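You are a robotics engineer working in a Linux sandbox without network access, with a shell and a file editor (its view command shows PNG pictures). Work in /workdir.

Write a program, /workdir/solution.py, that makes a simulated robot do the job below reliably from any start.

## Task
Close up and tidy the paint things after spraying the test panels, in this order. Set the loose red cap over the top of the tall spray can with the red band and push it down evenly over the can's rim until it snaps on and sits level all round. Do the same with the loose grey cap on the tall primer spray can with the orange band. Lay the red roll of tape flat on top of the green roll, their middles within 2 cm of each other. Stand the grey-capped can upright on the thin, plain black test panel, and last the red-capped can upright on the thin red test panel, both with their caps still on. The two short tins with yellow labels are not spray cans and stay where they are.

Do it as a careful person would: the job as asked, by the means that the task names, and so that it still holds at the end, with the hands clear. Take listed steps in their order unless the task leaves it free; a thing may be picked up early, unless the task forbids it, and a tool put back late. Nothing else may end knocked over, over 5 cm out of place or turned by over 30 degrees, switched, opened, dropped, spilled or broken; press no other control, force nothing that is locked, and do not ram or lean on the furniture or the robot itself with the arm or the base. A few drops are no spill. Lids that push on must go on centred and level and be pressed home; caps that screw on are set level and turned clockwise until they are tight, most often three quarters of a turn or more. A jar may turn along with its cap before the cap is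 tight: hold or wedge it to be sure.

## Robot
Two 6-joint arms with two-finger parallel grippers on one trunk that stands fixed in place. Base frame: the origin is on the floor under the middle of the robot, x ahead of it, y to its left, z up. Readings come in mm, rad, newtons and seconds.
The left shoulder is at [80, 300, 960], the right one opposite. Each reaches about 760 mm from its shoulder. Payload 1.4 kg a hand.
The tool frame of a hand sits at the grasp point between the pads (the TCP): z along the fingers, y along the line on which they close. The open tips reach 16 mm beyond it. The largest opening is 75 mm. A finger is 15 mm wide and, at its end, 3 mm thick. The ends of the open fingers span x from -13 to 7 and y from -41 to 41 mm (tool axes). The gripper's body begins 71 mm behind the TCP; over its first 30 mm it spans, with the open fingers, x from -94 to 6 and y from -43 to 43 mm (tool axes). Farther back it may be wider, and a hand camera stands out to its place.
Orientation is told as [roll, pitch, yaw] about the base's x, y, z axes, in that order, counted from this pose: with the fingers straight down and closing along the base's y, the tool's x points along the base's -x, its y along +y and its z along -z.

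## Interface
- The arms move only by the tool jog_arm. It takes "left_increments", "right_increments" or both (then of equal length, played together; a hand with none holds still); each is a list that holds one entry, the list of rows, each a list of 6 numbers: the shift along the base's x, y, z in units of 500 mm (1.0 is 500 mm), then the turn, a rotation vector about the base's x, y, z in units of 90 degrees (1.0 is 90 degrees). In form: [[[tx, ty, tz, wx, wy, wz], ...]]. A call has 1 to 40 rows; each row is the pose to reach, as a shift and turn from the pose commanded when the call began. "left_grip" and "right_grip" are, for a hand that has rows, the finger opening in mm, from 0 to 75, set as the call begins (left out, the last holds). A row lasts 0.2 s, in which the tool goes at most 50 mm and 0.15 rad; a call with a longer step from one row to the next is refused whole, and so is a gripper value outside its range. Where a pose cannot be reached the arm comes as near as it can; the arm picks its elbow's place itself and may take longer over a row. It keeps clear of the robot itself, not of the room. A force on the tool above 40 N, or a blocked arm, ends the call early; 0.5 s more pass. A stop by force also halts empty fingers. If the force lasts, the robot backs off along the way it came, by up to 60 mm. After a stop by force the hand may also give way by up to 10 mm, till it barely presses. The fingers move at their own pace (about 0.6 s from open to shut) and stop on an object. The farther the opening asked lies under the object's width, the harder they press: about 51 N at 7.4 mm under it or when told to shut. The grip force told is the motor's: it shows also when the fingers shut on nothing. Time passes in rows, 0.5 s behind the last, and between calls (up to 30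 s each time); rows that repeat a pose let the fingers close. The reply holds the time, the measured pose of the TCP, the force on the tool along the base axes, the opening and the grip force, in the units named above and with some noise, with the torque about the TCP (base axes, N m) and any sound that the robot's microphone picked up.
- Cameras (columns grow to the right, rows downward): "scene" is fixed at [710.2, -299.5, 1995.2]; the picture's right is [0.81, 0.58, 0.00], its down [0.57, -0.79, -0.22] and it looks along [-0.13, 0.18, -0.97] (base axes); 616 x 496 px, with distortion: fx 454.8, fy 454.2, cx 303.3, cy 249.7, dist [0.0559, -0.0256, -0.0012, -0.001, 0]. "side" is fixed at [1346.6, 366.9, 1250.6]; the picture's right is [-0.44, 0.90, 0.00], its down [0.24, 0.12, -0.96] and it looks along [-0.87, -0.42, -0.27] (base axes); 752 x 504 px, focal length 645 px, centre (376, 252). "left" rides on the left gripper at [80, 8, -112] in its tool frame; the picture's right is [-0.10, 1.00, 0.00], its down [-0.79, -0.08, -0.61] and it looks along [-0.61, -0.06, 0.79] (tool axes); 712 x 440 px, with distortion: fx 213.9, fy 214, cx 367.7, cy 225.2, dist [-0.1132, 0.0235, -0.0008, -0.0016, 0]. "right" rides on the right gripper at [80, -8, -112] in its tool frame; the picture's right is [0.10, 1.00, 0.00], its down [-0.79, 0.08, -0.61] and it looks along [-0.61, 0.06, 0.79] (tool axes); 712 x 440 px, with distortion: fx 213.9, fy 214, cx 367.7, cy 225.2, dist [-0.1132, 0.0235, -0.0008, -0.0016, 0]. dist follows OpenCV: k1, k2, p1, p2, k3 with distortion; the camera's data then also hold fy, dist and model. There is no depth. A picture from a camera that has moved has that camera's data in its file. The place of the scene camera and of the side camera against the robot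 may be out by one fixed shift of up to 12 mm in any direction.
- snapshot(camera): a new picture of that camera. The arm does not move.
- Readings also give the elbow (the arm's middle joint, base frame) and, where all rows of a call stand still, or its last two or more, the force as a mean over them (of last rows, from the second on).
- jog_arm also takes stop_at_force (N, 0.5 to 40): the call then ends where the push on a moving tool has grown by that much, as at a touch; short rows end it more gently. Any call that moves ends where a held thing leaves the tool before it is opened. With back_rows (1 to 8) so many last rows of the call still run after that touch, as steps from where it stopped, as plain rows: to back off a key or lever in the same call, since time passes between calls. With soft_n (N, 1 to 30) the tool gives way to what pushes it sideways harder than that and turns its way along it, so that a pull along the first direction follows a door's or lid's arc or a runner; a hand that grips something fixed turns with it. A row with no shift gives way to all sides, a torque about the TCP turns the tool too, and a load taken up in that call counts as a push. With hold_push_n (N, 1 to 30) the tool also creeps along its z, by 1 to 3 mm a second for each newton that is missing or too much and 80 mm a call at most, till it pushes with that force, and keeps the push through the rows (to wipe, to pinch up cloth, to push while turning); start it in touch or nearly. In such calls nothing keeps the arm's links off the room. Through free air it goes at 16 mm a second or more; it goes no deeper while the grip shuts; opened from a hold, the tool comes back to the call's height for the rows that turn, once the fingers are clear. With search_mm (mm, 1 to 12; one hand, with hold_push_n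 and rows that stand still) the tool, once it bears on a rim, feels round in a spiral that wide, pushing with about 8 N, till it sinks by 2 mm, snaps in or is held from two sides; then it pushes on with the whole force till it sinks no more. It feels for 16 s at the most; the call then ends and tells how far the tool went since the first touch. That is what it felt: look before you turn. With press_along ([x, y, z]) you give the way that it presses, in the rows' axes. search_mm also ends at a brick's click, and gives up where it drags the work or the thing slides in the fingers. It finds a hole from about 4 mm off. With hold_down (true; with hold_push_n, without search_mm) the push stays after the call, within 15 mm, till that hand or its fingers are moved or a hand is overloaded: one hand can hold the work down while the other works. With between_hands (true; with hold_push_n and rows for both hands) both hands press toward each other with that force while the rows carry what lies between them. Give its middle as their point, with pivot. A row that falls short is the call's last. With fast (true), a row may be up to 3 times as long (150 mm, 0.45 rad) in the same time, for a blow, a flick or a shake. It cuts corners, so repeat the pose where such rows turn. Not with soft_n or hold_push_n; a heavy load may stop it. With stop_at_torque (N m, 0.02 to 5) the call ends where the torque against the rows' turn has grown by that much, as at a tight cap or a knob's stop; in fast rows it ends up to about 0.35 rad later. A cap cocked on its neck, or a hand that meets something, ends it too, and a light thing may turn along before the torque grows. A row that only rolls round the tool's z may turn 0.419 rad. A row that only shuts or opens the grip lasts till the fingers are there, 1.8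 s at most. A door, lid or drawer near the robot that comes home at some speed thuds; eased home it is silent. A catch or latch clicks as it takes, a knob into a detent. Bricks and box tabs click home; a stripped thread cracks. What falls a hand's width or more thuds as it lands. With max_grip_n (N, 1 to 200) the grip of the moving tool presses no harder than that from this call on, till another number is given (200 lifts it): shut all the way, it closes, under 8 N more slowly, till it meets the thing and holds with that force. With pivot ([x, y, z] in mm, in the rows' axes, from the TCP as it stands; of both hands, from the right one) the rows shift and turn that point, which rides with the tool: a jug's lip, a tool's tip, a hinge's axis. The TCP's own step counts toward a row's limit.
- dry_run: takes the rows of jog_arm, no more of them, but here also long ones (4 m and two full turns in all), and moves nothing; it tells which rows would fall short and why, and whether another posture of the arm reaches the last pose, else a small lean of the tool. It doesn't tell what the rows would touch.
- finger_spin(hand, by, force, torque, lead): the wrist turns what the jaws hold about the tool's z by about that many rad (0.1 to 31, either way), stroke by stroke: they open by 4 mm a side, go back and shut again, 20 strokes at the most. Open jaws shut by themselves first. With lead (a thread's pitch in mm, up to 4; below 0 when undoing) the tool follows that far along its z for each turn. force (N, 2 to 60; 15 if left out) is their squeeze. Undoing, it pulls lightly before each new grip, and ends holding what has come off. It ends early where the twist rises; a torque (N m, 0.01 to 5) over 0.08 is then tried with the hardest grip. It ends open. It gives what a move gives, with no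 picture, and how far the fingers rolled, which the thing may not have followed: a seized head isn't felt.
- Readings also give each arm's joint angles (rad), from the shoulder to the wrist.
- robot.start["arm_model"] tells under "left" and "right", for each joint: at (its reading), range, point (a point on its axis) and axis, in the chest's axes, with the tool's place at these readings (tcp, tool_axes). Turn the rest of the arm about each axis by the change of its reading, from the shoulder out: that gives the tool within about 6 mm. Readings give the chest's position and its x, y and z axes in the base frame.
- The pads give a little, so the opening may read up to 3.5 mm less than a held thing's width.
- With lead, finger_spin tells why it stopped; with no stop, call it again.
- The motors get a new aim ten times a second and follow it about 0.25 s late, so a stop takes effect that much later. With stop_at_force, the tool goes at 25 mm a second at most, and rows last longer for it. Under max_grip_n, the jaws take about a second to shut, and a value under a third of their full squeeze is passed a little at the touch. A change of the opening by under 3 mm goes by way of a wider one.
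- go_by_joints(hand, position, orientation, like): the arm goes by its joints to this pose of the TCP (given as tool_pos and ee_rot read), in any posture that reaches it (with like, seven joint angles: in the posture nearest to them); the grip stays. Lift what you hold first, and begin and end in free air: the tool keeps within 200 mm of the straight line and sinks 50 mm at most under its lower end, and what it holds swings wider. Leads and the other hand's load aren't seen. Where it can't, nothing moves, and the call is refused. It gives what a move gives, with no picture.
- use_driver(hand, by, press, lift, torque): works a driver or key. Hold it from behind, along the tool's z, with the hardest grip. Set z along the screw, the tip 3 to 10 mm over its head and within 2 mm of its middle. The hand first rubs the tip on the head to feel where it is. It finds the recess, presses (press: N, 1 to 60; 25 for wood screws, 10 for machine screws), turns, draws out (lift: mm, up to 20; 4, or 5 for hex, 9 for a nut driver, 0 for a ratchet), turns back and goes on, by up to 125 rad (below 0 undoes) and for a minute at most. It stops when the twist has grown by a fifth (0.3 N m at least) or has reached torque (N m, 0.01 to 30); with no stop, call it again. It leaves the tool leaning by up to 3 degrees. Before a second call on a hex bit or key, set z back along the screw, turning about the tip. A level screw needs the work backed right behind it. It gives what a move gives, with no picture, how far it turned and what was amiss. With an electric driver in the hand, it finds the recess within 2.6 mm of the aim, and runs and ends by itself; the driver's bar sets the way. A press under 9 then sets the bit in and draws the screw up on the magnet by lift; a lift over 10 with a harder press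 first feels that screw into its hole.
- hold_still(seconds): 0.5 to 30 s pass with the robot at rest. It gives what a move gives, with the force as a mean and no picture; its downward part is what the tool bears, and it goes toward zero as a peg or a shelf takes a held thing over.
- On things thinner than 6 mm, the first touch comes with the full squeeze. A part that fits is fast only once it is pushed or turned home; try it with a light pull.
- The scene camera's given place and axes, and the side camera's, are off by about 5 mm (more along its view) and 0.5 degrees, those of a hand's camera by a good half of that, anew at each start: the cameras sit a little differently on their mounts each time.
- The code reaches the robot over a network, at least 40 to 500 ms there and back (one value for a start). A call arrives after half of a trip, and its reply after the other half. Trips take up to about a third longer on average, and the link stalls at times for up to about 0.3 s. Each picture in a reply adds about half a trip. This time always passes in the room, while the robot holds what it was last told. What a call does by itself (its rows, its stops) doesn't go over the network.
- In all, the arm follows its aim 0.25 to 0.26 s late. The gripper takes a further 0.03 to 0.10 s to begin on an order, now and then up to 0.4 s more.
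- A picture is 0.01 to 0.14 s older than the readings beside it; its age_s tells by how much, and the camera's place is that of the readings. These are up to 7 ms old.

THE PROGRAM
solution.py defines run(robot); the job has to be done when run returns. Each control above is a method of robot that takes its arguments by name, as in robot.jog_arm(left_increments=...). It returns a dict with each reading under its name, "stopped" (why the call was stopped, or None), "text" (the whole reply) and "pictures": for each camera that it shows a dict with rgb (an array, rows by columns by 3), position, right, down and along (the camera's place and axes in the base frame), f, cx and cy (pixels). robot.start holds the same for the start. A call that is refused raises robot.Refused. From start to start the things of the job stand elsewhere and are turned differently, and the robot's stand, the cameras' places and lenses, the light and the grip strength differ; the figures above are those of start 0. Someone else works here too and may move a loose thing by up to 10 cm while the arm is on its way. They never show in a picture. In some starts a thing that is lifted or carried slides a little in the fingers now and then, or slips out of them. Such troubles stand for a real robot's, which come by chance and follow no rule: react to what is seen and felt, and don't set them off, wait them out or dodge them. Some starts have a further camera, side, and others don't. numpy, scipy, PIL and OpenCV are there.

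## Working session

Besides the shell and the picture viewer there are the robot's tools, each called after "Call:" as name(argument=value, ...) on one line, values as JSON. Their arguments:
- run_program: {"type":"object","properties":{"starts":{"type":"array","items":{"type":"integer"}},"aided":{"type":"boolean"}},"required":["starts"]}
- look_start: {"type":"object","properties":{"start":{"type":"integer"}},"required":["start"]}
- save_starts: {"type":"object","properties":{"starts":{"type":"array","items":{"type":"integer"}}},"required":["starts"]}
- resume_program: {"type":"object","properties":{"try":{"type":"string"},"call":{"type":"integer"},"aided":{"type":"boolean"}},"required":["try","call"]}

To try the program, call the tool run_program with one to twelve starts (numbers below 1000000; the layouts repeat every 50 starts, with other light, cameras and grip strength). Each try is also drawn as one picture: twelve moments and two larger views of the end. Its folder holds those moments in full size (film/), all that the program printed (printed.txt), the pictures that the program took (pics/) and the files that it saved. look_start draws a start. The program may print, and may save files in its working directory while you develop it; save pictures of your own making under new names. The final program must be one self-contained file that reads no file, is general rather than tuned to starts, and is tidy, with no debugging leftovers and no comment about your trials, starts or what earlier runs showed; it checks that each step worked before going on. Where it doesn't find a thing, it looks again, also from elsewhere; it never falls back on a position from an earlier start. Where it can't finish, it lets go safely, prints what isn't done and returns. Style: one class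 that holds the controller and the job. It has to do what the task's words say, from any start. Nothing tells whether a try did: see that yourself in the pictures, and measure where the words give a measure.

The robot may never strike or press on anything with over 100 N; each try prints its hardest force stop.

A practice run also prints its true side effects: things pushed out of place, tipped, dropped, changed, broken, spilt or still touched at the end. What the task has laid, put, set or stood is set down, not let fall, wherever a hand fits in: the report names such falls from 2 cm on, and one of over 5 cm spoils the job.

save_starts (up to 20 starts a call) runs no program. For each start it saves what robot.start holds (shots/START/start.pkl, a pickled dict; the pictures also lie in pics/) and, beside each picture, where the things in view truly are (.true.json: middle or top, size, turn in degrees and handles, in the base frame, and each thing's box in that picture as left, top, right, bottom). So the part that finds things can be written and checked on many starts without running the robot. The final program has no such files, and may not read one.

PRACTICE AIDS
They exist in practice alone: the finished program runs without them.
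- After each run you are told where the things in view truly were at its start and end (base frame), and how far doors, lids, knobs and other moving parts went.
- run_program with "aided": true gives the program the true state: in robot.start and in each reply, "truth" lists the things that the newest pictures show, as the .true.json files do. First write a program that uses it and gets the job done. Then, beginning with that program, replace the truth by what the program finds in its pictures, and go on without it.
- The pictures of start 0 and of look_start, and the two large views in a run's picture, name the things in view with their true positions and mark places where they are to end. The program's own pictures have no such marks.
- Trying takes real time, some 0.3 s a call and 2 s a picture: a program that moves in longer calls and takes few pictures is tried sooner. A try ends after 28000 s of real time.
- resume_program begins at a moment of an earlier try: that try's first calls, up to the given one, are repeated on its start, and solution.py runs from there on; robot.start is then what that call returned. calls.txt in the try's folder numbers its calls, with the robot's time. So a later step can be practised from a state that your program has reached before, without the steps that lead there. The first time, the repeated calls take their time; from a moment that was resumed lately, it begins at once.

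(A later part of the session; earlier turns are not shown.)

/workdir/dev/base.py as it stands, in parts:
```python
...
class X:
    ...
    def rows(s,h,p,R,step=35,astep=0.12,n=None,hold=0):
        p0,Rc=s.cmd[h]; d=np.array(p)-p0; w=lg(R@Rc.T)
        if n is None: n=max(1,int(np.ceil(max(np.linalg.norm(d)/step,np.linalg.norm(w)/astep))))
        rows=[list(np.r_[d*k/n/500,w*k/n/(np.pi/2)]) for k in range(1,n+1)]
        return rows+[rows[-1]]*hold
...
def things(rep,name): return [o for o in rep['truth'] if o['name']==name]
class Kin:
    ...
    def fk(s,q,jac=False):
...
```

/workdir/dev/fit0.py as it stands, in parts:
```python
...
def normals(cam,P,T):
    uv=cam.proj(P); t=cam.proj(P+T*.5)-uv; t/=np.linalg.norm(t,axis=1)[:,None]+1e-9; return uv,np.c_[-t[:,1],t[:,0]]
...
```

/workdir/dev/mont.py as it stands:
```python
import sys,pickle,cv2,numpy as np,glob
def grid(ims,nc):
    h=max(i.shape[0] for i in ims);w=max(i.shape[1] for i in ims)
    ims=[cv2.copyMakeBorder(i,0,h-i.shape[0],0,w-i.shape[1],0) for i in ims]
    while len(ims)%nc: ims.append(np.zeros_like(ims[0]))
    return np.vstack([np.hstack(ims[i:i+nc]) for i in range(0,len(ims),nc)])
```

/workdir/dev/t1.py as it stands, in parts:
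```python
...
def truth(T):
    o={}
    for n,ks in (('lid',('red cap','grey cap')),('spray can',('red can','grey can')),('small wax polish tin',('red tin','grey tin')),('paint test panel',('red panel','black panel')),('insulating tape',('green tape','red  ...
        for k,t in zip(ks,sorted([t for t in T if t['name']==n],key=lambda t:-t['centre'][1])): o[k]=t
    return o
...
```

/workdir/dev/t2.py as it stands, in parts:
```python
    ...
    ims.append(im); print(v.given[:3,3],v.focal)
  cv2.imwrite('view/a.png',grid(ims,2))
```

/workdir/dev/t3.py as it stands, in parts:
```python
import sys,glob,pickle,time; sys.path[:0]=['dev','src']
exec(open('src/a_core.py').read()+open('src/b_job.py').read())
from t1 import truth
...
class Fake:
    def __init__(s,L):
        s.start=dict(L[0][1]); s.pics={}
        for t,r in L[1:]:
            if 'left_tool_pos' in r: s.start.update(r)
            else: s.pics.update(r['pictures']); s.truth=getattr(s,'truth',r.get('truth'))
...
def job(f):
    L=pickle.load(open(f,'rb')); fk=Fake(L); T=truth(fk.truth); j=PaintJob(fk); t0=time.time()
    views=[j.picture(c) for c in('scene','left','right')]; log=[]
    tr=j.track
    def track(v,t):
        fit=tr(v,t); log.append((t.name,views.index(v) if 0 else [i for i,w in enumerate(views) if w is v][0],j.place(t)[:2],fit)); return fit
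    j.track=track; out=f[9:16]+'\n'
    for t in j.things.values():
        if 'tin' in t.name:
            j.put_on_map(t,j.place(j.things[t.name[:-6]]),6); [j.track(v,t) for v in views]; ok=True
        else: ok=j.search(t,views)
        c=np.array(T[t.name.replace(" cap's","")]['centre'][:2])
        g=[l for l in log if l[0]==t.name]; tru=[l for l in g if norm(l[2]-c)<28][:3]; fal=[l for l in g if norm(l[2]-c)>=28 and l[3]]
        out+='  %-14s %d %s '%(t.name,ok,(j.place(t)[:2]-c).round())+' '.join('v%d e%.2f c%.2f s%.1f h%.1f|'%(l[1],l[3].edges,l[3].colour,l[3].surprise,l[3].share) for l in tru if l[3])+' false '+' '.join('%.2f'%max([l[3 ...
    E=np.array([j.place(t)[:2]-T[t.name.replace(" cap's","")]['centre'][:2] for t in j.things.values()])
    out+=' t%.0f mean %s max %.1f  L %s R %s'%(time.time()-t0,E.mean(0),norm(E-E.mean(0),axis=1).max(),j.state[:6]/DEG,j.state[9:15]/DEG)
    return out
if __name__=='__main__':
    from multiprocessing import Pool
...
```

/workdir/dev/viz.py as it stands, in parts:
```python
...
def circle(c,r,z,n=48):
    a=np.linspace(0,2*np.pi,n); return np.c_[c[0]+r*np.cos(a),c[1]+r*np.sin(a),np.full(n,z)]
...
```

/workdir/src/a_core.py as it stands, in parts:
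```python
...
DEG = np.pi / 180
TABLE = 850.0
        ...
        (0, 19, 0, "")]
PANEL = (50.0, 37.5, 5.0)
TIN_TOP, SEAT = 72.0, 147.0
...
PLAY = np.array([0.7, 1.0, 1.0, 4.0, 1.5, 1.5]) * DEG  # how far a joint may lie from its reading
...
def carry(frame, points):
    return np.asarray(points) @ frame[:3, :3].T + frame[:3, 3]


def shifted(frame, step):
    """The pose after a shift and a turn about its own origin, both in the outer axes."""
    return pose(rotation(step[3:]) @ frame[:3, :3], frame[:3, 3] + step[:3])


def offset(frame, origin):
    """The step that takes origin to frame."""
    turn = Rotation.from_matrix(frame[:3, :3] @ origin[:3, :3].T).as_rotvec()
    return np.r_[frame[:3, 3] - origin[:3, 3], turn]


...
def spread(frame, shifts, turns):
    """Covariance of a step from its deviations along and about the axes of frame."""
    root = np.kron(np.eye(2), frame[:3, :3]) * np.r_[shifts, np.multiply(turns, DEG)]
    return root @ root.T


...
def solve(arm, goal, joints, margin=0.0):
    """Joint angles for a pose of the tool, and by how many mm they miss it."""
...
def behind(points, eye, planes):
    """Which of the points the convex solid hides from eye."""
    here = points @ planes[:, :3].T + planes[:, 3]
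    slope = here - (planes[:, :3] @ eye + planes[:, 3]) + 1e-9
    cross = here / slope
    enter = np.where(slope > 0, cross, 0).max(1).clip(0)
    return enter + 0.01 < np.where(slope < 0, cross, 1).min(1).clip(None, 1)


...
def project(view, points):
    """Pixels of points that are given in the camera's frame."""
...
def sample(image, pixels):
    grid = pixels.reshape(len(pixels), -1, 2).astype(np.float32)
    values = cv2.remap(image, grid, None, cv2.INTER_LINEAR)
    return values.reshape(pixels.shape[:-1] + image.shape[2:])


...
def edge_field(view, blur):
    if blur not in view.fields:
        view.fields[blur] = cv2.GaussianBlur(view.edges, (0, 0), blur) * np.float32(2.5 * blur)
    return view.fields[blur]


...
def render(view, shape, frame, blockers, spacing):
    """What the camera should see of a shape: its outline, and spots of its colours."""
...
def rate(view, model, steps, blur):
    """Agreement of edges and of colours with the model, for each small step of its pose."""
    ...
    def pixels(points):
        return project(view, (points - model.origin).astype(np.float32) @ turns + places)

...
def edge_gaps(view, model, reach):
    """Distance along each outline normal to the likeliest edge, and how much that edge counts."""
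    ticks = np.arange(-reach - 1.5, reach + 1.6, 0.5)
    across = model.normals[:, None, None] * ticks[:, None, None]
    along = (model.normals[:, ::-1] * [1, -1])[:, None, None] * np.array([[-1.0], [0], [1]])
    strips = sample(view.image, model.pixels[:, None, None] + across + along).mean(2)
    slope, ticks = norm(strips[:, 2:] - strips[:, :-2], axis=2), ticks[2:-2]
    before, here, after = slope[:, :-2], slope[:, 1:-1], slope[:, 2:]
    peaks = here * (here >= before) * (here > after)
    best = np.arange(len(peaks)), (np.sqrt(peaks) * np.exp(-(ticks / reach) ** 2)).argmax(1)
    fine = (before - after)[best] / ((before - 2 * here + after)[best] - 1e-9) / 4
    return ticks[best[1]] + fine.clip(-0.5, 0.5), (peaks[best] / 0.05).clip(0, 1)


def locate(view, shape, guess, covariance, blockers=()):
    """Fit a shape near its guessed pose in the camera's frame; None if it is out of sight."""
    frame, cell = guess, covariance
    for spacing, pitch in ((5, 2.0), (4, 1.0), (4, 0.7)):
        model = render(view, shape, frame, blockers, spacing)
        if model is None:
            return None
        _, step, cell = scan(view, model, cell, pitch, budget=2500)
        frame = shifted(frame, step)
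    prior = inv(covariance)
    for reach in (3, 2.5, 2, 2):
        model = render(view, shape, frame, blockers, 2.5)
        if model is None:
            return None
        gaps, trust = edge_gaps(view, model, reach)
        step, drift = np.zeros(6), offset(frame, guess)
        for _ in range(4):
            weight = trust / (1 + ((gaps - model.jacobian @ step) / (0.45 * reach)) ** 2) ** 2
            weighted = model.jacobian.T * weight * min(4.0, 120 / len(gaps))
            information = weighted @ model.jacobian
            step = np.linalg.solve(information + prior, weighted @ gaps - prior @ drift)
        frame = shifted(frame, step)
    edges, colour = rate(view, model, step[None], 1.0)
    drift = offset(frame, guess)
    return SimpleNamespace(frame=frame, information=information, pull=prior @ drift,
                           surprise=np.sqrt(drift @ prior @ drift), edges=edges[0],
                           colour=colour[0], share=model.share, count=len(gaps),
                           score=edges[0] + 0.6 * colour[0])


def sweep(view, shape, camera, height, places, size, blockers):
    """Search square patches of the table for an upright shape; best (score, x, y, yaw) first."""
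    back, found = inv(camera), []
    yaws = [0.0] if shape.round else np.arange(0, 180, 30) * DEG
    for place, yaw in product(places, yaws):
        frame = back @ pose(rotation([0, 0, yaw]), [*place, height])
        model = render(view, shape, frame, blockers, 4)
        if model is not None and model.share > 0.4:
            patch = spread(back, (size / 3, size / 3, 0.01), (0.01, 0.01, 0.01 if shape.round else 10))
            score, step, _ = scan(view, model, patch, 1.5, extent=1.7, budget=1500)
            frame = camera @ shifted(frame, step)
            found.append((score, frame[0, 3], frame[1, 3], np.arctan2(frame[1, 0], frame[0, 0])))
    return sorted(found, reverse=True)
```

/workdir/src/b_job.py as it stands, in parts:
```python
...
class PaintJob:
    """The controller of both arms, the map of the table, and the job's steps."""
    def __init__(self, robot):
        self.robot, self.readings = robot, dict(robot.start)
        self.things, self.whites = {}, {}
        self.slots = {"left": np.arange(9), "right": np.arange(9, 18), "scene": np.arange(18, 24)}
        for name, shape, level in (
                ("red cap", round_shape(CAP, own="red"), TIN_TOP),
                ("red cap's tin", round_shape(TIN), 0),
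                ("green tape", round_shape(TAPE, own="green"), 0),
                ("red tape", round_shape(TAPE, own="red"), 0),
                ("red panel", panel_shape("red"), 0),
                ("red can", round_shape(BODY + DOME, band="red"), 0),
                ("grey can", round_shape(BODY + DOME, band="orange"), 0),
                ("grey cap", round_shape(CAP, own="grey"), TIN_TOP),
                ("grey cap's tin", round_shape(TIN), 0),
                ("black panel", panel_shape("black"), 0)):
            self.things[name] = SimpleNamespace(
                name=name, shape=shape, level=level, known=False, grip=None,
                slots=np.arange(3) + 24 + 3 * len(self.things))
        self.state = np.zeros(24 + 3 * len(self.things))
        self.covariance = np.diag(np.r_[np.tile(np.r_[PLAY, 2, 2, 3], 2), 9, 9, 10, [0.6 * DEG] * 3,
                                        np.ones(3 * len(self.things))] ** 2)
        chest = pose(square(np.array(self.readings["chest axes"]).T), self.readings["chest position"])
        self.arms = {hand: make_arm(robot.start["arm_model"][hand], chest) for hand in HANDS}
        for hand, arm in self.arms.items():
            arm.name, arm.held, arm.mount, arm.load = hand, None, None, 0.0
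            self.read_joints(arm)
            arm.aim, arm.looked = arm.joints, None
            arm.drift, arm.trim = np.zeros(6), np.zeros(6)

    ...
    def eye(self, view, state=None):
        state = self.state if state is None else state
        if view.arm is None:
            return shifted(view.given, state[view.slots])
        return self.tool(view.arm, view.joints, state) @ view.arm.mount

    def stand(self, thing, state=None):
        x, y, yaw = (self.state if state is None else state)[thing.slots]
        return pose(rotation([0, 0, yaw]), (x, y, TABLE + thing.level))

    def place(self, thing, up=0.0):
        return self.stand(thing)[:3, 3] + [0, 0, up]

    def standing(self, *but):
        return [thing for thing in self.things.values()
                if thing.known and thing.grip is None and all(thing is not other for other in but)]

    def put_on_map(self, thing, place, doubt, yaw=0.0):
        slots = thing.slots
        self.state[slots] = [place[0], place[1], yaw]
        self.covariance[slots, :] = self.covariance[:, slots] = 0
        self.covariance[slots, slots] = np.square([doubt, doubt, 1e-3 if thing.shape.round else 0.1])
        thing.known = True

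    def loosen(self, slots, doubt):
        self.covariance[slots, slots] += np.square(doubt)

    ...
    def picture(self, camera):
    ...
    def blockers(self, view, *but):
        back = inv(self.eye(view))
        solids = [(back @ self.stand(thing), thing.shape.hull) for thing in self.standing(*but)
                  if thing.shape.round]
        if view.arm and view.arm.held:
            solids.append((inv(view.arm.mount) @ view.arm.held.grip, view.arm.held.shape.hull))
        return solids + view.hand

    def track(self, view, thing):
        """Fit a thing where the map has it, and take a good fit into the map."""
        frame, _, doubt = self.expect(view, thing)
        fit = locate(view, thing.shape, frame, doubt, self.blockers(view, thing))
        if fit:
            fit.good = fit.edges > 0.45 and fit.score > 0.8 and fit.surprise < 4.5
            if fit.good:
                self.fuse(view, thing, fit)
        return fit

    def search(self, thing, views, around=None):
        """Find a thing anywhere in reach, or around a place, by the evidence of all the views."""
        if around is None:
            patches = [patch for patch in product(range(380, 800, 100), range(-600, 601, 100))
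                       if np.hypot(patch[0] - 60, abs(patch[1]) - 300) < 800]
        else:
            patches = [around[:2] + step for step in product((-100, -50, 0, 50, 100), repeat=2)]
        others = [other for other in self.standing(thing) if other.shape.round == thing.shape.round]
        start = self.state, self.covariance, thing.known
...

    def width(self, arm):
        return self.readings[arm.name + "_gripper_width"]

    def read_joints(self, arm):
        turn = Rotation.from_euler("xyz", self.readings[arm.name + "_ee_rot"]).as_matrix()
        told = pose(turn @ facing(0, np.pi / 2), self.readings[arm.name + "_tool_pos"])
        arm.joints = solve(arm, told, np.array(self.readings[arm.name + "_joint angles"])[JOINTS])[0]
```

```bash
cd /workdir; cat > dev/t4.py <<'E'
from t3 import *
def crop(v,sh,fit,rgb,size=330,bl=()):
    m=render(v,sh,fit.frame,bl,1.5); lo,hi=m.pixels.min(0),m.pixels.max(0); c=(lo+hi)/2; k=size/((hi-lo).max()+14)
    M=np.array([[k,0,size/2-k*c[0]],[0,k,size/2-k*c[1]]])
    im=cv2.warpAffine(np.ascontiguousarray(rgb[...,::-1]),M,(size,size),flags=cv2.INTER_CUBIC)
    f=sample(edge_field(v,1.0),m.pixels[:,None])[:,0]; nx,ny=m.normals.T; e=f[:,0]*(nx*nx-ny*ny)+f[:,1]*2*nx*ny
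    for u,s in zip(m.pixels,e): cv2.circle(im,tuple(np.round((u*k+M[:,2])*8).astype(int)),9,(0,255,0) if s>.5 else (255,0,255),-1,cv2.LINE_AA,3)
    cv2.putText(im,'e%.2f c%.2f s%.1f'%(fit.edges,fit.colour,fit.surprise),(2,14),0,.5,(0,255,255),1)
    return im
if __name__=='__main__':
  ims=[]
  for n in sys.argv[1:]:
    L=pickle.load(open(f'runs/009_start{n}/log.pkl','rb')); fk=Fake(L); T=truth(fk.truth); j=PaintJob(fk)
    views=[j.picture(c) for c in('scene','left','right')]
    for t in j.things.values():
        o=T[t.name.replace(" cap's","")]; j.put_on_map(t,o['centre'],.5,o['yaw']*DEG)
    for v,c,names in zip(views,('scene','left','right'),(['red cap','red can','grey cap','red panel','red tape',"grey cap's tin"],['red cap',"red cap's tin",'red panel','red can','grey can','green tape'],['grey cap',"grey cap's tin",'black panel','grey can','red can','green tape'])):
        for t in j.things.values(): j.track(v,t)
        for k in names:
            t=j.things[k]; fit=j.track(v,t); ims.append(crop(v,t.shape,fit,fk.pics[c]['rgb'],bl=j.blockers(v,t)) if fit else np.zeros((9,9,3),np.uint8))
  cv2.imwrite('view/a.png',grid(ims,6))
E
python dev/t4.py 89 76
```

```text
(no output)
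```

View /workdir/view/a.png

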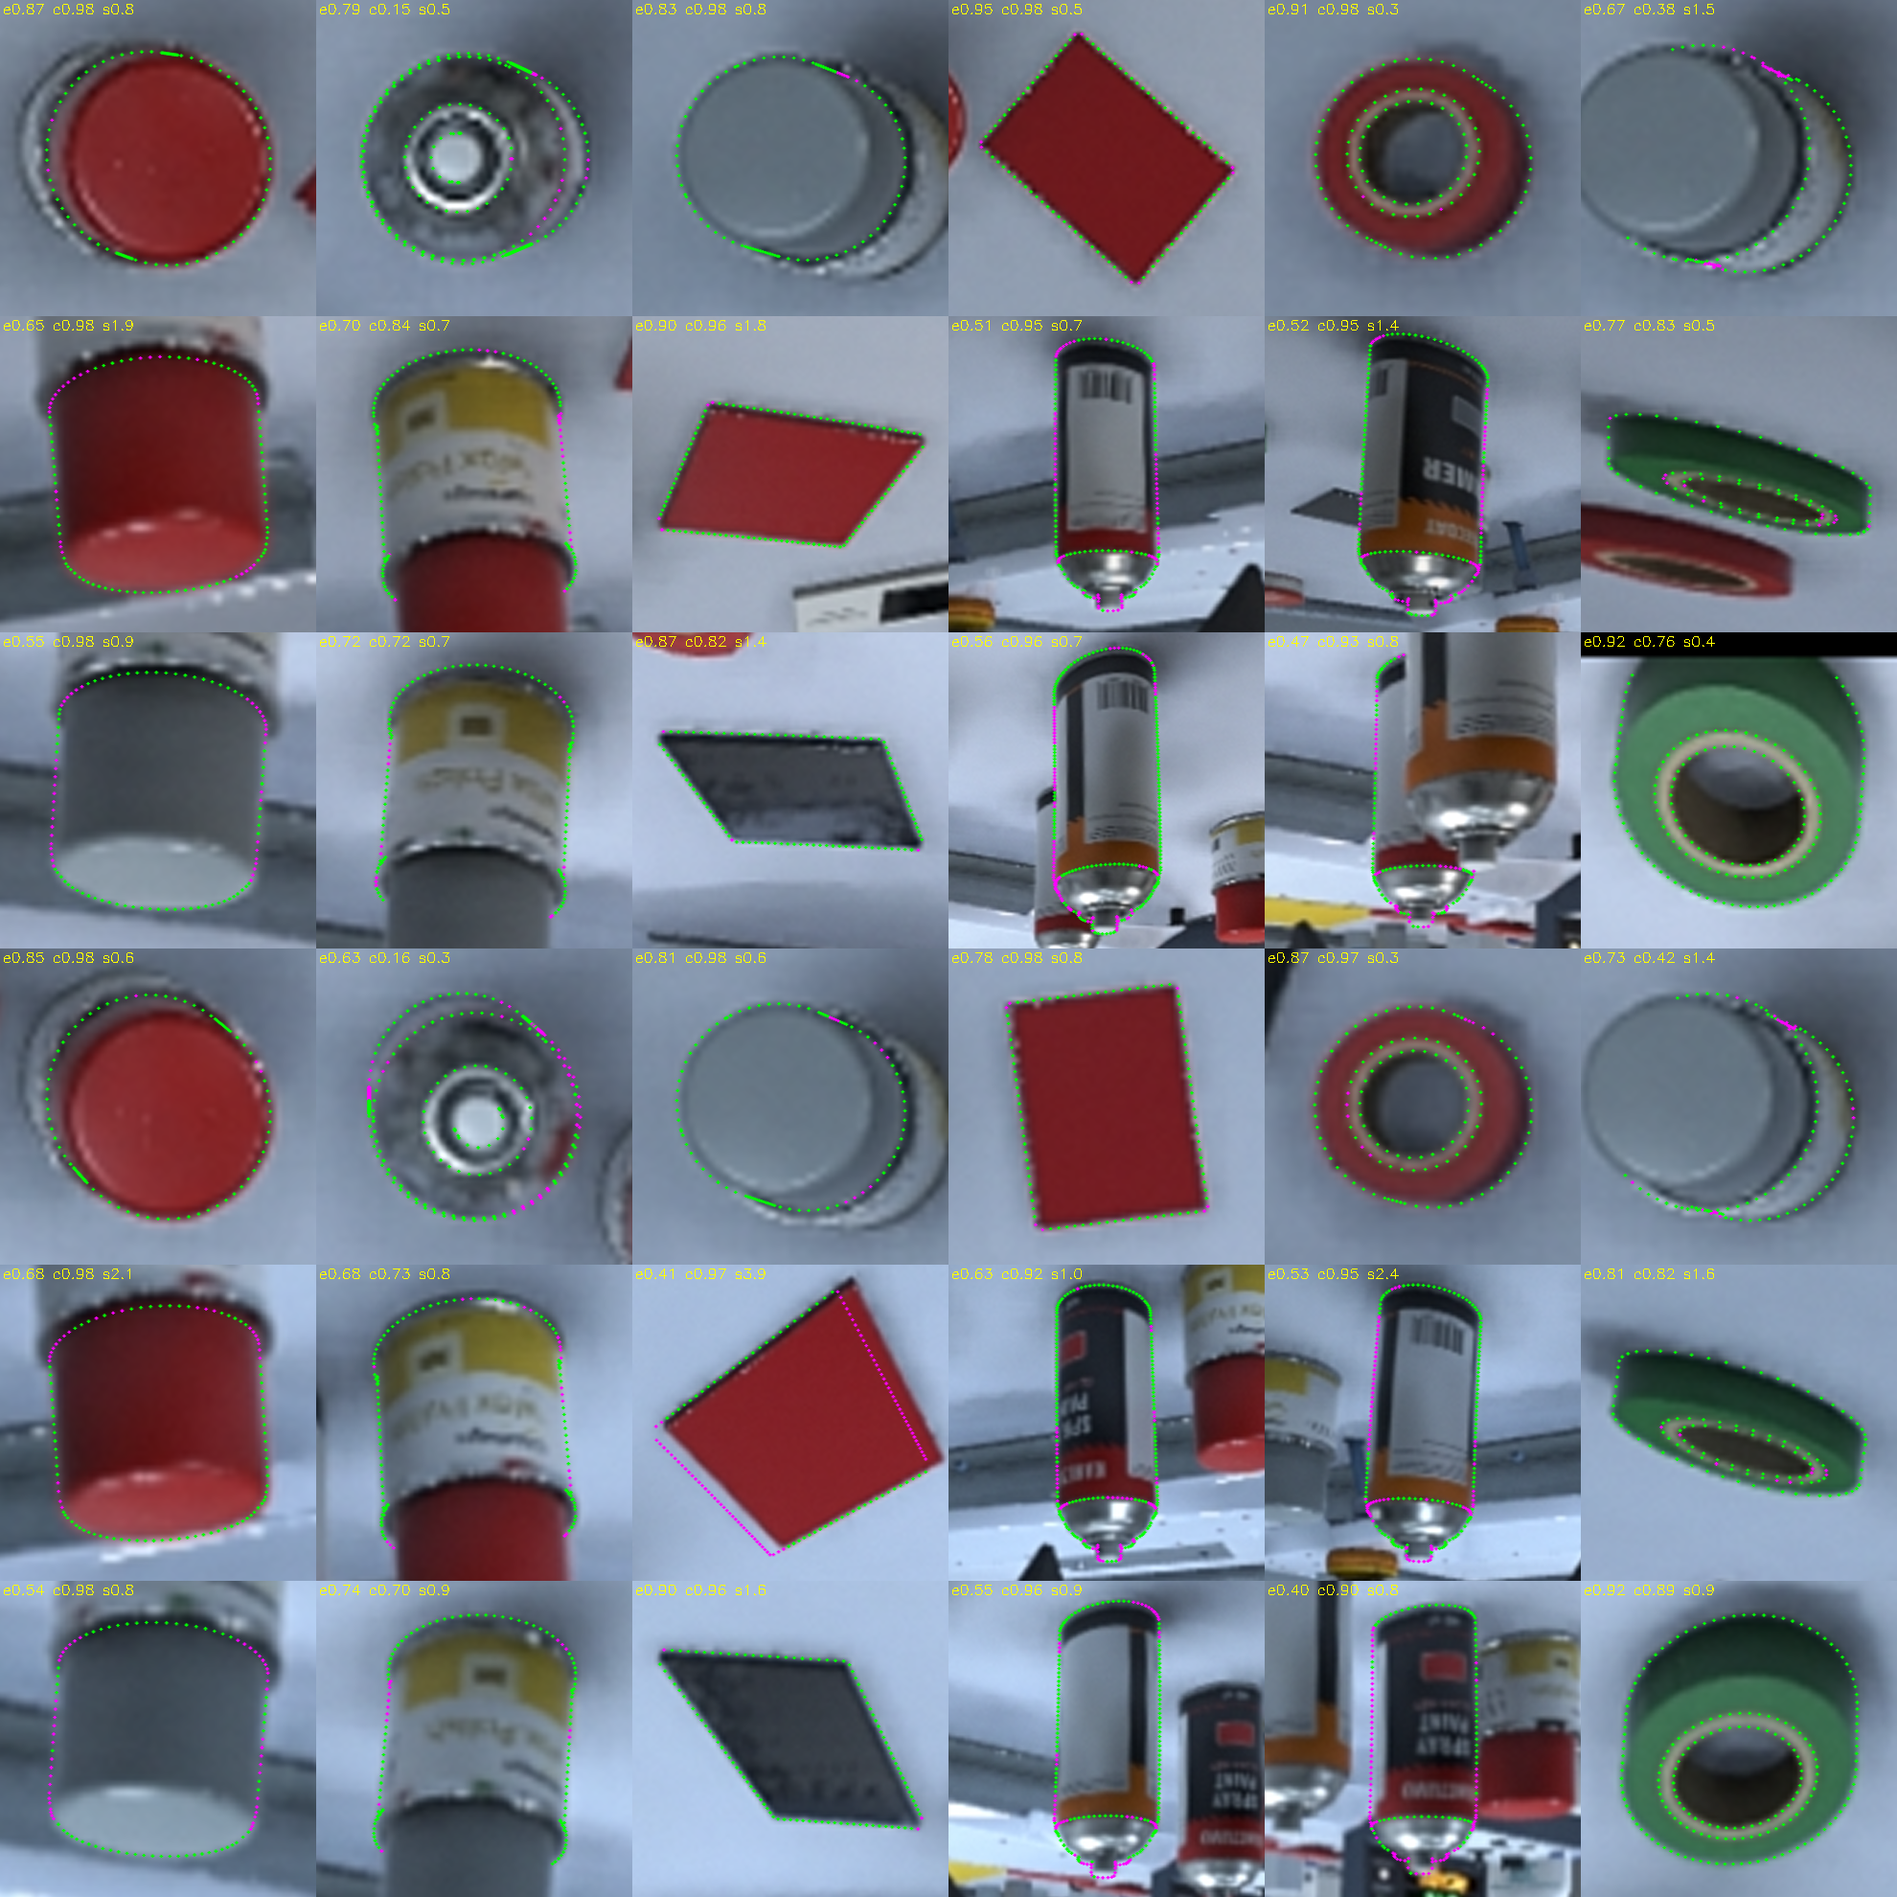

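```bash
cd /workdir; cat > dev/t5.py <<'E'
"""bundle fit of camera per picture against the true places; residual statistics per model part"""
from t3 import *
def pics(f):
    L=pickle.load(open(f,'rb')); fk=Fake(L[:1]); j=PaintJob(fk); T={}; out=[]
    for t,r in L[1:]:
        if 'left_tool_pos' in r: j.readings.update(r); [j.read_joints(a) for a in j.arms.values()]; continue
        c=list(r['pictures'])[0]; fk.pics=r['pictures']
        if c=='scene': T=truth(r['truth']); continue
        if c not in j.whites: j.whites[c]=None
        if j.whites[c] is None:
            p=r['pictures'][c]['rgb'][:60].reshape(-1,3)/255; j.whites[c]=np.median(p[p.sum(1)>=np.median(p.sum(1))],0)
        for o in r['truth']:
            for k,u in T.items():
                if u['name']==o['name'] and norm(np.subtract(u['centre'],o['centre']))<60: T[k]=o
        v=j.picture(c); j.loosen(v.slots,np.r_[PLAY*.3,3,3,3])
        for t_ in j.things.values():
            o=T[t_.name.replace(" cap's","")]; j.put_on_map(t_,o['centre'],1.5,o['yaw']*DEG); j.covariance[t_.slots[2],t_.slots[2]]=1e-4
        order=sorted(j.things.values(),key=lambda t:norm(j.place(t)-j.eye(v)[:3,3]))
        for t_ in order: j.track(v,t_)
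        for t_ in j.things.values():
            o=T[t_.name.replace(" cap's","")]; j.put_on_map(t_,o['centre'],.3,o['yaw']*DEG)
        cam=j.eye(v); parts=[]
        for t_ in order:
            fr=inv(cam)@j.stand(t_); 
            if norm(fr[:3,3])>520 or abs(fr[0,3])>1.2*fr[2,3]: continue
            fit=locate(v,t_.shape,fr,spread(fr,[3]*3,[.5]*3),j.blockers(v,t_))
            if not fit or fit.edges<.35: continue
            m=render(v,t_.shape,fit.frame,j.blockers(v,t_),2.5); g,w=edge_gaps(v,m,2.5)
            sgn=np.sign(((m.pixels-project(v,carry(fit.frame,[[0,0,t_.shape.height/2]])))*m.normals).sum(1))
            e=m.pixels+m.normals*g[:,None]; a,b=(sample(v.image,(e+s*2*m.normals)[:,None])[:,0].mean(1) for s in(1,-1))
            loc=carry(inv(fit.frame),m.points)
            Jc=np.c_[m.jacobian[:,:3],np.cross(m.points,m.jacobian[:,:3])]
            g=g+m.jacobian@offset(fit.frame,fr)
            parts.append(dict(name=t_.name,g=g,w=w,sgn=sgn,pol=(a-b)/(a+b+.02),loc=loc,J=Jc,Jo=m.jacobian[:,:3]@fit.frame[:3,:3],d=norm(m.points,axis=1)))
        if parts: out.append(parts)
    return out
if __name__=='__main__':
    from multiprocessing import Pool
    cv2.setNumThreads(0)
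    pickle.dump(sum(Pool(2).map(pics,sorted(glob.glob('runs/00[89]*/log.pkl'))),[]),open('dev/parts.pkl','wb'))
E
cat > dev/t6.py <<'E'
import pickle,numpy as np,scipy.sparse as sp
from scipy.sparse.linalg import spsolve
P=pickle.load(open('dev/parts.pkl','rb'))
names={};rows=[];cols=[];vals=[];G=[];W=[];n=0;prior={}
def col(k,p): prior[k]=p; return names.setdefault(k,len(names))
def add(k,p,v,mask=None):
    i=np.flatnonzero(np.ones(len(v),bool) if mask is None else mask)
    if len(i): rows.append(n+i);cols.append(np.full(len(i),col(k,p)));vals.append(v[i])
for ip,parts in enumerate(P):
    for io,o in enumerate(parts):
        for k in range(6): add(('c',ip,k),1e-3 if k<3 else 1,o['J'][:,k])
        for k in range(2): add(('o',ip,io,k),10,o['Jo'][:,k])
        kind=[k for k in('tin','cap','can','tape','panel') if k in o['name']][0]; L=o['loc']; r=np.hypot(L[:,0],L[:,1]); z=L[:,2]
        rad=(o['Jo'][:,:2]*L[:,:2]).sum(1)/r; up=o['Jo'][:,2]
        bins={'cap':[-1,.1,15,30,43,49,60],'tin':[-1,.1,4,66,80],'can':[-1,1.6,70,140,145.9,146.1,152,162,168.9,177,190],'tape':[-1,.1,18.9,30],'panel':[-1,1,9]}[kind]
        for a,b in zip(bins,bins[1:]):
            for r0,r1 in ([(25,99),(19,25),(0,19)] if kind=='tape' else [(0,99)]):
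                m=(z>a)&(z<=b)&(r>r0)&(r<=r1)
                add((kind,a,b,r0,'r'),3,rad,m); add((kind,a,b,r0,'z'),3,up,m)
        add(('px','out'),1,o['sgn']); add(('px','pol'),1,o['pol'])
        G.append(o['g']);W.append(o['w']);n+=len(o['g'])
A=sp.csr_matrix((np.concatenate(vals),(np.concatenate(rows),np.concatenate(cols))));G=np.concatenate(G);W0=np.concatenate(W);W=W0
for it in range(12):
    x=spsolve((A.T@sp.diags(W)@A+sp.diags([prior[k] for k in names])).tocsc(),A.T@(W*G)); r=G-A@x; W=W0/(1+(r/(2 if it<4 else .8))**2)**2
print(len(P),np.median(abs(r)))
for k in sorted([k for k in names if k[0] not in('c','o') and k[-1]!='z'],key=lambda k:(k[0],)+(k[1:] )):
    m=A[:,names[k]].nonzero()[0]; print(k,'%.2f'%x[names[k]],'z %.2f'%x[names[k[:-1]+('z',)]] if k[0]!='px' else '',len(m),'%.2f'%np.median(abs(r[m])))
E
OMP_NUM_THREADS=1 python dev/t5.py; python dev/t6.py
```

```text
multiprocessing.pool.RemoteTraceback: 
"""
Traceback (most recent call last):
  File "/workdir/dev/t5.py", line 17, in pics
    o=T[t_.name.replace(" cap's","")]; j.put_on_map(t_,o['centre'],1.5,o['yaw']*DEG); j.covariance[t_.slots[2],t_.slots[2]]=1e-4
      ~^^^^^^^^^^^^^^^^^^^^^^^^^^^^^^
KeyError: 'grey tin'
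"""

The above exception was the direct cause of the following exception:

Traceback (most recent call last):
  File "/workdir/dev/t5.py", line 40, in <module>
    pickle.dump(sum(Pool(2).map(pics,sorted(glob.glob('runs/00[89]*/log.pkl'))),[]),open('dev/parts.pkl','wb'))
                    ~~~~~~~~~~~^^^^^^^^^^^^^^^^^^^^^^^^^^^^^^^^^^^^^^^^^^^^^^^^
KeyError: 'grey tin'
Traceback (most recent call last):
  File "/workdir/dev/t6.py", line 3, in <module>
    P=pickle.load(open('dev/parts.pkl','rb'))
                  ~~~~^^^^^^^^^^^^^^^^^^^^^^
FileNotFoundError: [Errno 2] No such file or directory: 'dev/parts.pkl'
```

```bash
cd /workdir; python - <<'E'
s=open('dev/t1.py').read()
s=s.replace("    return o\nst=","    for c in('red','grey'):\n        if c+' cap' in o: o[c+' tin']=min([t for t in T if 'tin' in t['name'].split()],key=lambda t:norm(np.subtract(t['centre'],o[c+' cap']['centre'])),default=None)\n        if o.get(c+' tin') is None or abs(o[c+' tin']['centre'][1]-o[c+' cap']['centre'][1])>50: o[c+' tin']=dict(o[c+' cap'],name='small wax polish tin')\n    return o\nst=")
open('dev/t1.py','w').write(s)
E
OMP_NUM_THREADS=1 python dev/t5.py 2>&1 | tail -3; python dev/t6.py
```

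```text
108 0.21378697770690358
('can', -1, 1.6, 0, 'r') -1.31 z 0.53 1596 0.70
('can', 1.6, 70, 0, 'r') -0.98 z 0.00 2264 0.23
('can', 70, 140, 0, 'r') -0.94 z -0.00 3214 0.27
('can', 140, 145.9, 0, 'r') -0.92 z 0.52 417 0.24
('can', 145.9, 146.1, 0, 'r') -0.31 z -0.32 2576 0.39
('can', 146.1, 152, 0, 'r') -0.80 z -0.37 851 0.31
('can', 152, 162, 0, 'r') -0.64 z -0.84 881 0.39
('can', 162, 168.9, 0, 'r') 0.07 z -1.67 914 0.54
('can', 168.9, 177, 0, 'r') 0.29 z -2.02 1477 0.51
('can', 177, 190, 0, 'r') 0.04 z -1.62 618 0.52
('cap', -1, 0.1, 0, 'r') -0.90 z 0.21 1727 0.72
('cap', 0.1, 15, 0, 'r') -0.64 z -0.01 637 0.23
('cap', 15, 30, 0, 'r') -0.60 z -0.01 677 0.26
('cap', 30, 43, 0, 'r') -0.49 z -0.01 611 0.31
('cap', 43, 49, 0, 'r') -0.23 z 1.18 540 0.21
('cap', 49, 60, 0, 'r') 0.88 z 0.10 1846 0.23
('panel', -1, 1, 0, 'r') -0.51 z 0.53 2203 0.13
('panel', 1, 9, 0, 'r') -0.29 z 0.15 3325 0.11
('px', 'out') 0.05  43190 0.21
('px', 'pol') -0.93  43190 0.21
('tape', -1, 0.1, 25, 'r') -0.06 z 0.40 1618 0.10
('tape', 0.1, 18.9, 25, 'r') -0.18 z 0.00 798 0.16
('tape', 18.9, 30, 0, 'r') 0.33 z 0.70 2365 0.11
('tape', 18.9, 30, 19, 'r') -0.70 z 0.75 2944 0.15
('tape', 18.9, 30, 25, 'r') -0.06 z 0.74 2554 0.08
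('tin', -1, 0.1, 0, 'r') -0.06 z 0.33 2106 0.31
('tin', 0.1, 4, 0, 'r') -0.11 z 0.27 502 0.38
('tin', 4, 66, 0, 'r') -0.14 z 1.00 2757 0.41
('tin', 66, 80, 0, 'r') -0.38 z -0.50 1172 0.37
```

```bash
cd /workdir; python - <<'E'
s=open('src/a_core.py').read()
a=s.index('CAP = ['); b=s.index('PANEL = ')
s=s[:a]+'''CAP = [(0, 0, 0, ""), (32.3, 0, 1, "own"), (32, 22, 0, "own"), (31.6, 47, 0, ""),
       (31, 49.7, 0, ""), (29.5, 51.1, 0, ""), (27, 51.6, 0, "own"), (0, 51.6, 0, "")]
TIN = [(0, 0, 0, ""), (36.9, 0.3, 0, ""), (36.9, 3, 0, ""), (35.9, 5, 0, "yellow"),
       (35.9, 31, 0, ""), (35.9, 67, 0, ""), (36.7, 68.5, 0, ""), (36.7, 71, 0, ""), (35, 72, 0, "")]
BODY = [(0, 0, 0, ""), (32, 0.5, 0, ""), (32, 135, 0, "band"), (32, 141, 0, "band")]
DOME = [(31.2, 145.7, 1, ""), (31, 147.7, 0, ""), (27, 155, 0, ""), (22.5, 160.5, 0, ""),
        (16.3, 164.5, 0, ""), (16.3, 167, 0, ""), (7.7, 167, 0, ""), (7.7, 177.5, 0, ""),
        (0, 177.5, 0, "")]
TAPE = [(0, 0, 0, ""), (31, 0.2, 1, "own"), (31, 19.3, 0, "own"), (20.4, 19.3, 1, ""),
        (17.3, 19.3, 1, ""), (0, 19.3, 0, "")]
'''+s[b:]
s=s.replace('''    strips = sample(view.image, model.pixels[:, None, None] + across + along).mean(2)
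    slope, ticks''','''    strips = (sample(view.image, model.pixels[:, None, None] + across + along) ** 2.2).mean(2)
    slope, ticks''')
s=s.replace('''    peaks = here * (here >= before) * (here > after)
''','''    light = strips[:, 2:-2].mean(2) + 0.003
    peaks = here * (here >= before) * (here > after) / (2.2 * light ** 0.55)
''')
open('src/a_core.py','w').write(s)
s=open('dev/t6.py').read()
s=s.replace("[-1,.1,15,30,43,49,60]","[-1,.1,22,46,50,60]").replace("[-1,.1,4,66,80]","[-1,.4,4,66,80]").replace("[-1,1.6,70,140,145.9,146.1,152,162,168.9,177,190]","[-1,.6,70,140,145.6,145.8,152,162,167.1,177,190]").replace("[-1,.1,18.9,30]","[-1,.3,19.2,30]")
open('dev/t6.py','w').write(s)
E
OMP_NUM_THREADS=1 python dev/t5.py 2>&1 | tail -3; python dev/t6.py
```

```text
108 0.18496413540166293
('can', -1, 0.6, 0, 'r') 0.34 z -0.29 1544 0.17
('can', 0.6, 70, 0, 'r') -0.02 z 0.00 2338 0.22
('can', 70, 140, 0, 'r') -0.01 z -0.00 3243 0.23
('can', 140, 145.6, 0, 'r') 0.04 z 0.09 367 0.18
('can', 145.6, 145.8, 0, 'r') 0.11 z -0.21 2547 0.41
('can', 145.8, 152, 0, 'r') -0.23 z -0.20 592 0.23
('can', 152, 162, 0, 'r') -0.05 z -0.22 987 0.44
('can', 162, 167.1, 0, 'r') 0.07 z -0.33 1765 0.46
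('can', 167.1, 177, 0, 'r') 0.11 z -0.00 546 0.43
('can', 177, 190, 0, 'r') -0.40 z -0.37 605 0.65
('cap', -1, 0.1, 0, 'r') -0.34 z -0.37 1453 1.16
('cap', 0.1, 22, 0, 'r') 0.02 z 0.00 957 0.24
('cap', 22, 46, 0, 'r') 0.09 z 0.00 1117 0.22
('cap', 46, 50, 0, 'r') 0.07 z -0.35 552 0.18
('cap', 50, 60, 0, 'r') 0.33 z -0.49 1817 0.25
('panel', -1, 1, 0, 'r') -0.41 z 0.48 2203 0.11
('panel', 1, 9, 0, 'r') -0.26 z 0.11 3319 0.10
('px', 'out') 0.11  42830 0.18
('px', 'pol') -0.16  42830 0.18
('tape', -1, 0.3, 25, 'r') -0.00 z 0.26 1652 0.10
('tape', 0.3, 19.2, 25, 'r') -0.12 z 0.00 821 0.15
('tape', 19.2, 30, 0, 'r') -0.01 z 0.42 2450 0.11
('tape', 19.2, 30, 19, 'r') -0.24 z 0.47 2900 0.13
('tape', 19.2, 30, 25, 'r') 0.00 z 0.45 2591 0.07
('tin', -1, 0.4, 0, 'r') -0.04 z -0.01 2049 0.24
('tin', 0.4, 4, 0, 'r') 0.08 z 0.00 506 0.33
('tin', 4, 66, 0, 'r') -0.01 z 0.96 2741 0.37
('tin', 66, 80, 0, 'r') -0.00 z -0.38 1168 0.31
```

```bash
cd /workdir; python - <<'E'
s=open('src/a_core.py').read()
s=s.replace("(29.5, 51.1, 0, \"\"), (27, 51.6, 0, \"own\"), (0, 51.6, 0, \"\")]","(29.8, 50.8, 0, \"\"), (27.3, 51.2, 0, \"own\"), (0, 51.2, 0, \"\")]")
s=s.replace('(0, 0, 0, ""), (32, 0.5, 0, "")','(0, 0, 0, ""), (32.2, 0.3, 0, "")').replace("19.3","19.5").replace("PANEL = (50.0, 37.5, 5.0)","PANEL = (49.8, 37.3, 5.0)")
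s=s.replace('''    here = points @ planes[:, :3].T + planes[:, 3]
    slope = here - (planes[:, :3] @ eye + planes[:, 3]) + 1e-9
    cross = here / slope
    enter = np.where(slope > 0, cross, 0).max(1).clip(0)
    return enter + 0.01 <''','''    outside = points @ planes[:, :3].T + planes[:, 3] - 1.5
    slope = (points - eye) @ planes[:, :3].T + 1e-9
    cross = outside / slope
    enter = np.where(slope > 0, cross, 0).max(1).clip(0)
    return enter <''')
s=s.replace('''Which of the points the convex solid hides from eye.''','''Which of the points the convex solid, with a thin margin, hides from eye.''')
a=s.index('    prior = inv(covariance)\n'); b=s.index('def sweep')
s=s[:a]+'''    prior = np.diag([0, 0, 0, 0, 0, 0, 0.3 ** -2])  # the last unknown is a swell of the outline
    prior[:6, :6] = inv(covariance)
    for reach in (3, 2.5, 2, 2):
        model = render(view, shape, frame, blockers, 2.5)
        if model is None:
            return None
        gaps, trust = edge_gaps(view, model, reach)
        middle = project(view, carry(frame, [0, 0, shape.height / 2]))
        slope = np.c_[model.jacobian, np.sign(((model.pixels - middle) * model.normals).sum(1))]
        step, drift = np.zeros(7), np.r_[offset(frame, guess), 0]
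        for _ in range(4):
            weight = trust / (1 + ((gaps - slope @ step) / (0.45 * reach)) ** 2) ** 2
            weighted = slope.T * weight * min(2.0, 80 / len(gaps))
            step = np.linalg.solve(weighted @ slope + prior, weighted @ gaps - prior @ drift)
        frame = shifted(frame, step[:6])
    edges, colour = rate(view, model, step[None, :6], 1.0)
    prior, posterior = prior[:6, :6], inv(weighted @ slope + prior)[:6, :6]
    drift = offset(frame, guess)
    return SimpleNamespace(frame=frame, information=inv(posterior) - prior, pull=prior @ drift,
                           surprise=np.sqrt(drift @ prior @ drift), edges=edges[0],
                           colour=colour[0], share=model.share, count=len(gaps),
                           score=edges[0] + 0.6 * colour[0])


'''+s[b:]
open('src/a_core.py','w').write(s)
s=open('src/b_job.py').read()
a=s.index('    def search('); b=s.index('    def width(')
s=s[:a]+'''    def search(self, thing, views, around=None, under=None):
        """Find a thing anywhere in reach, or around a place, by the evidence of all the views."""
        if around is None:
            patches = [patch for patch in product(range(380, 800, 100), range(-600, 601, 100))
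                       if np.hypot(patch[0] - 60, abs(patch[1]) - 300) < 800]
        else:
            patches = [around[:2] + step for step in product((-100, -50, 0, 50, 100), repeat=2)]
        parts = [thing] if under is None else [thing, under]
        taken = [(self.place(other)[:2], 55) for other in self.standing(*parts)
                 if other.shape.round == thing.shape.round
                 and other.level + other.shape.height > parts[-1].level + 3
                 and thing.level + thing.shape.height > other.level + 3]
        start, known = (self.state, self.covariance), [part.known for part in parts]
        most, best = 0.15, start
        for view in views:
            found = sweep(view, thing.shape, self.eye(view, start[0]), TABLE + thing.level, patches,
                          100 if around is None else 50, self.blockers(view, *parts))
            limit = len(taken) + 4
            for _, x, y, yaw in found:
                if len(taken) == limit or any(norm(spot - [x, y]) < gap for spot, gap in taken):
                    continue
                taken.append((np.array([x, y]), 25))
                self.state, self.covariance, evidence = start[0].copy(), start[1].copy(), 0
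                for part in parts:
                    self.put_on_map(part, (x, y), 12 if part is thing else 4, yaw)
                    for one in sorted(views, key=lambda one: one is not view):
                        fit = self.track(one, part)
                        evidence += fit.share * (fit.score - 0.85 if fit.good else -0.15) if fit else 0
                    x, y, _ = self.place(part)
                if evidence > most:
                    most, best = evidence, (self.state, self.covariance)
            self.state, self.covariance = start
            if most > 0.25 * len(views):
                break
        self.state, self.covariance = best
        for part, was_known in zip(parts, known):
            part.known = was_known or best is not start
        self.most = most
        return best is not start

'''+s[b:]
s=s.replace("fit.edges > 0.45 and fit.score > 0.8","fit.edges > 0.4 and fit.score > 0.8")
open('src/b_job.py','w').write(s)
s=open('dev/t3.py').read()
a=s.index('    for t in j.things.values():'); b=s.index('    E=np')
s=s[:a]+'''    out=f[9:16]
    if '68' in f: T['red tape'],T['green tape']=T['green tape'],T['red tape']
    for t in j.things.values():
        if 'tin' in t.name: continue
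        ok=j.search(t,views,under=j.things.get(t.name+"'s tin"))
        c=np.array(T[t.name]['centre'][:2])
        out+=' %s %.2f%s|'%(t.name[0]+t.name.split()[1][:3],j.most,'' if ok and norm(j.place(t)[:2]-c)<30 else ' BAD')
'''+s[b:]
open('dev/t3.py','w').write(s)
E
OMP_NUM_THREADS=1 python dev/t3.py
```

```text
start53 rcap 0.88| gtap 1.29| rtap 1.06| rpan 1.72| rcan 0.49| gcan 0.38| gcap 1.22| bpan 1.08| t27 mean [5.41 0.11] max 3.7  L [ 0.1   1.35  0.22 -0.14  0.8   0.27] R [ 0.45 -1.63 -0.17 -1.68 -1.11 -1.44]
start58 rcap 1.81| gtap 1.66| rtap 0.90| rpan 1.41| rcan 0.79| gcan 0.62| gcap 1.71| bpan 1.64| t24 mean [8.01 1.1 ] max 3.7  L [-0.12 -1.7  -0.24 -2.14 -0.97 -1.79] R [-0.1   1.16 -0.14 -0.53  0.52 -0.56]
start63 rcap 0.73| gtap 1.10| rtap 1.40| rpan 1.78| rcan 0.54| gcan 0.31| gcap 1.05| bpan 1.01| t25 mean [2.13 0.87] max 2.8  L [ 0.28 -1.47 -0.56 -0.02 -0.17 -0.27] R [ 0.67  0.68  0.23  0.31  1.15 -2.78]
start67 rcap 1.42| gtap 0.73| rtap 1.43| rpan 1.75| rcan 0.75| gcan 0.69| gcap 0.26| bpan 0.93| t28 mean [9.14 5.49] max 7.8  L [ 0.5  -2.16 -0.9  -1.85  1.33  0.89] R [-0.08  0.13 -0.25 -1.86  1.09  3.16]
start68 rcap 1.38| gtap 1.48| rtap 1.46| rpan 1.68| rcan 0.19| gcan 0.77| gcap 1.04| bpan 1.51| t25 mean [-0.15  0.73] max 2.5  L [-0.44 -0.41 -0.31  1.29 -1.26  1.27] R [-0.7   0.13  0.32  0.17 -0.58  4.65]
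start75 rcap 1.06| gtap 1.03| rtap 1.09| rpan 0.88| rcan 0.21| gcan 0.49| gcap 0.75| bpan 0.99| t28 mean [-0.23  0.58] max 10.5  L [ 0.27  0.61  0.08 -1.77  0.9  -3.04] R [-0.72 -0.88 -0.16 -0.97 -0.57  2.1 ]
start76 rcap 1.38| gtap 1.62| rtap 1.04| rpan 1.76| rcan 0.47| gcan 0.69| gcap 1.26| bpan 1.42| t32 mean [-7.94  1.57] max 4.8  L [-0.14 -0.22  0.35  2.43 -0.09  1.28] R [ 0.07 -1.65  0.53  0.3  -1.35 -2.47]
start77 rcap 1.03| gtap 1.32| rtap 1.33| rpan 1.75| rcan 0.79| gcan 0.76| gcap 0.21| bpan 0.27| t36 mean [-0.76 -1.42] max 4.4  L [-0.08 -1.29 -0.24  0.32 -0.51  0.9 ] R [ 0.18  0.41  0.15  0.66  1.28 -0.56]
start80 rcap 0.94| gtap 1.38| rtap 0.86| rpan 1.65| rcan 0.58| gcan 0.97| gcap 1.17| bpan 1.50| t30 mean [-3.07 -3.75] max 8.0  L [ 0.21 -0.57 -0.18 -0.88  0.41 -0.03] R [-0.16 -0.98  0.25  1.26 -1.1  -1.01]
start82 rcap 1.44| gtap 1.58| rtap 1.44| rpan 1.60| rcan 0.56| gcan 0.70| gcap 1.41| bpan 1.67| t36 mean [-0.12 -0.76] max 3.7  L [ 0.79  0.94  0.01  0.45  1.58 -2.83] R [-0.06 -1.47  0.26 -0.48 -0.67 -0.09]
start86 rcap 2.03| gtap 1.56| rtap 1.43| rpan 1.68| rcan 0.72| gcan 0.72| gcap 1.04| bpan 1.10| t31 mean [2.69 4.04] max 5.2  L [ 0.09 -0.54 -0.07  0.58 -0.59 -0.82] R [ 0.1  -2.37 -0.02 -2.44 -0.87 -0.46]
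start89 rcap 1.71| gtap 1.49| rtap 1.61| rpan 1.80| rcan 0.36| gcan 0.82| gcap 1.19| bpan 1.07| t30 mean [2.22 1.89] max 2.3  L [ 0.02 -0.06 -0.65  1.05  1.08 -0.17] R [-0.17 -1.09 -0.31 -0.42 -0.11  0.24]
```

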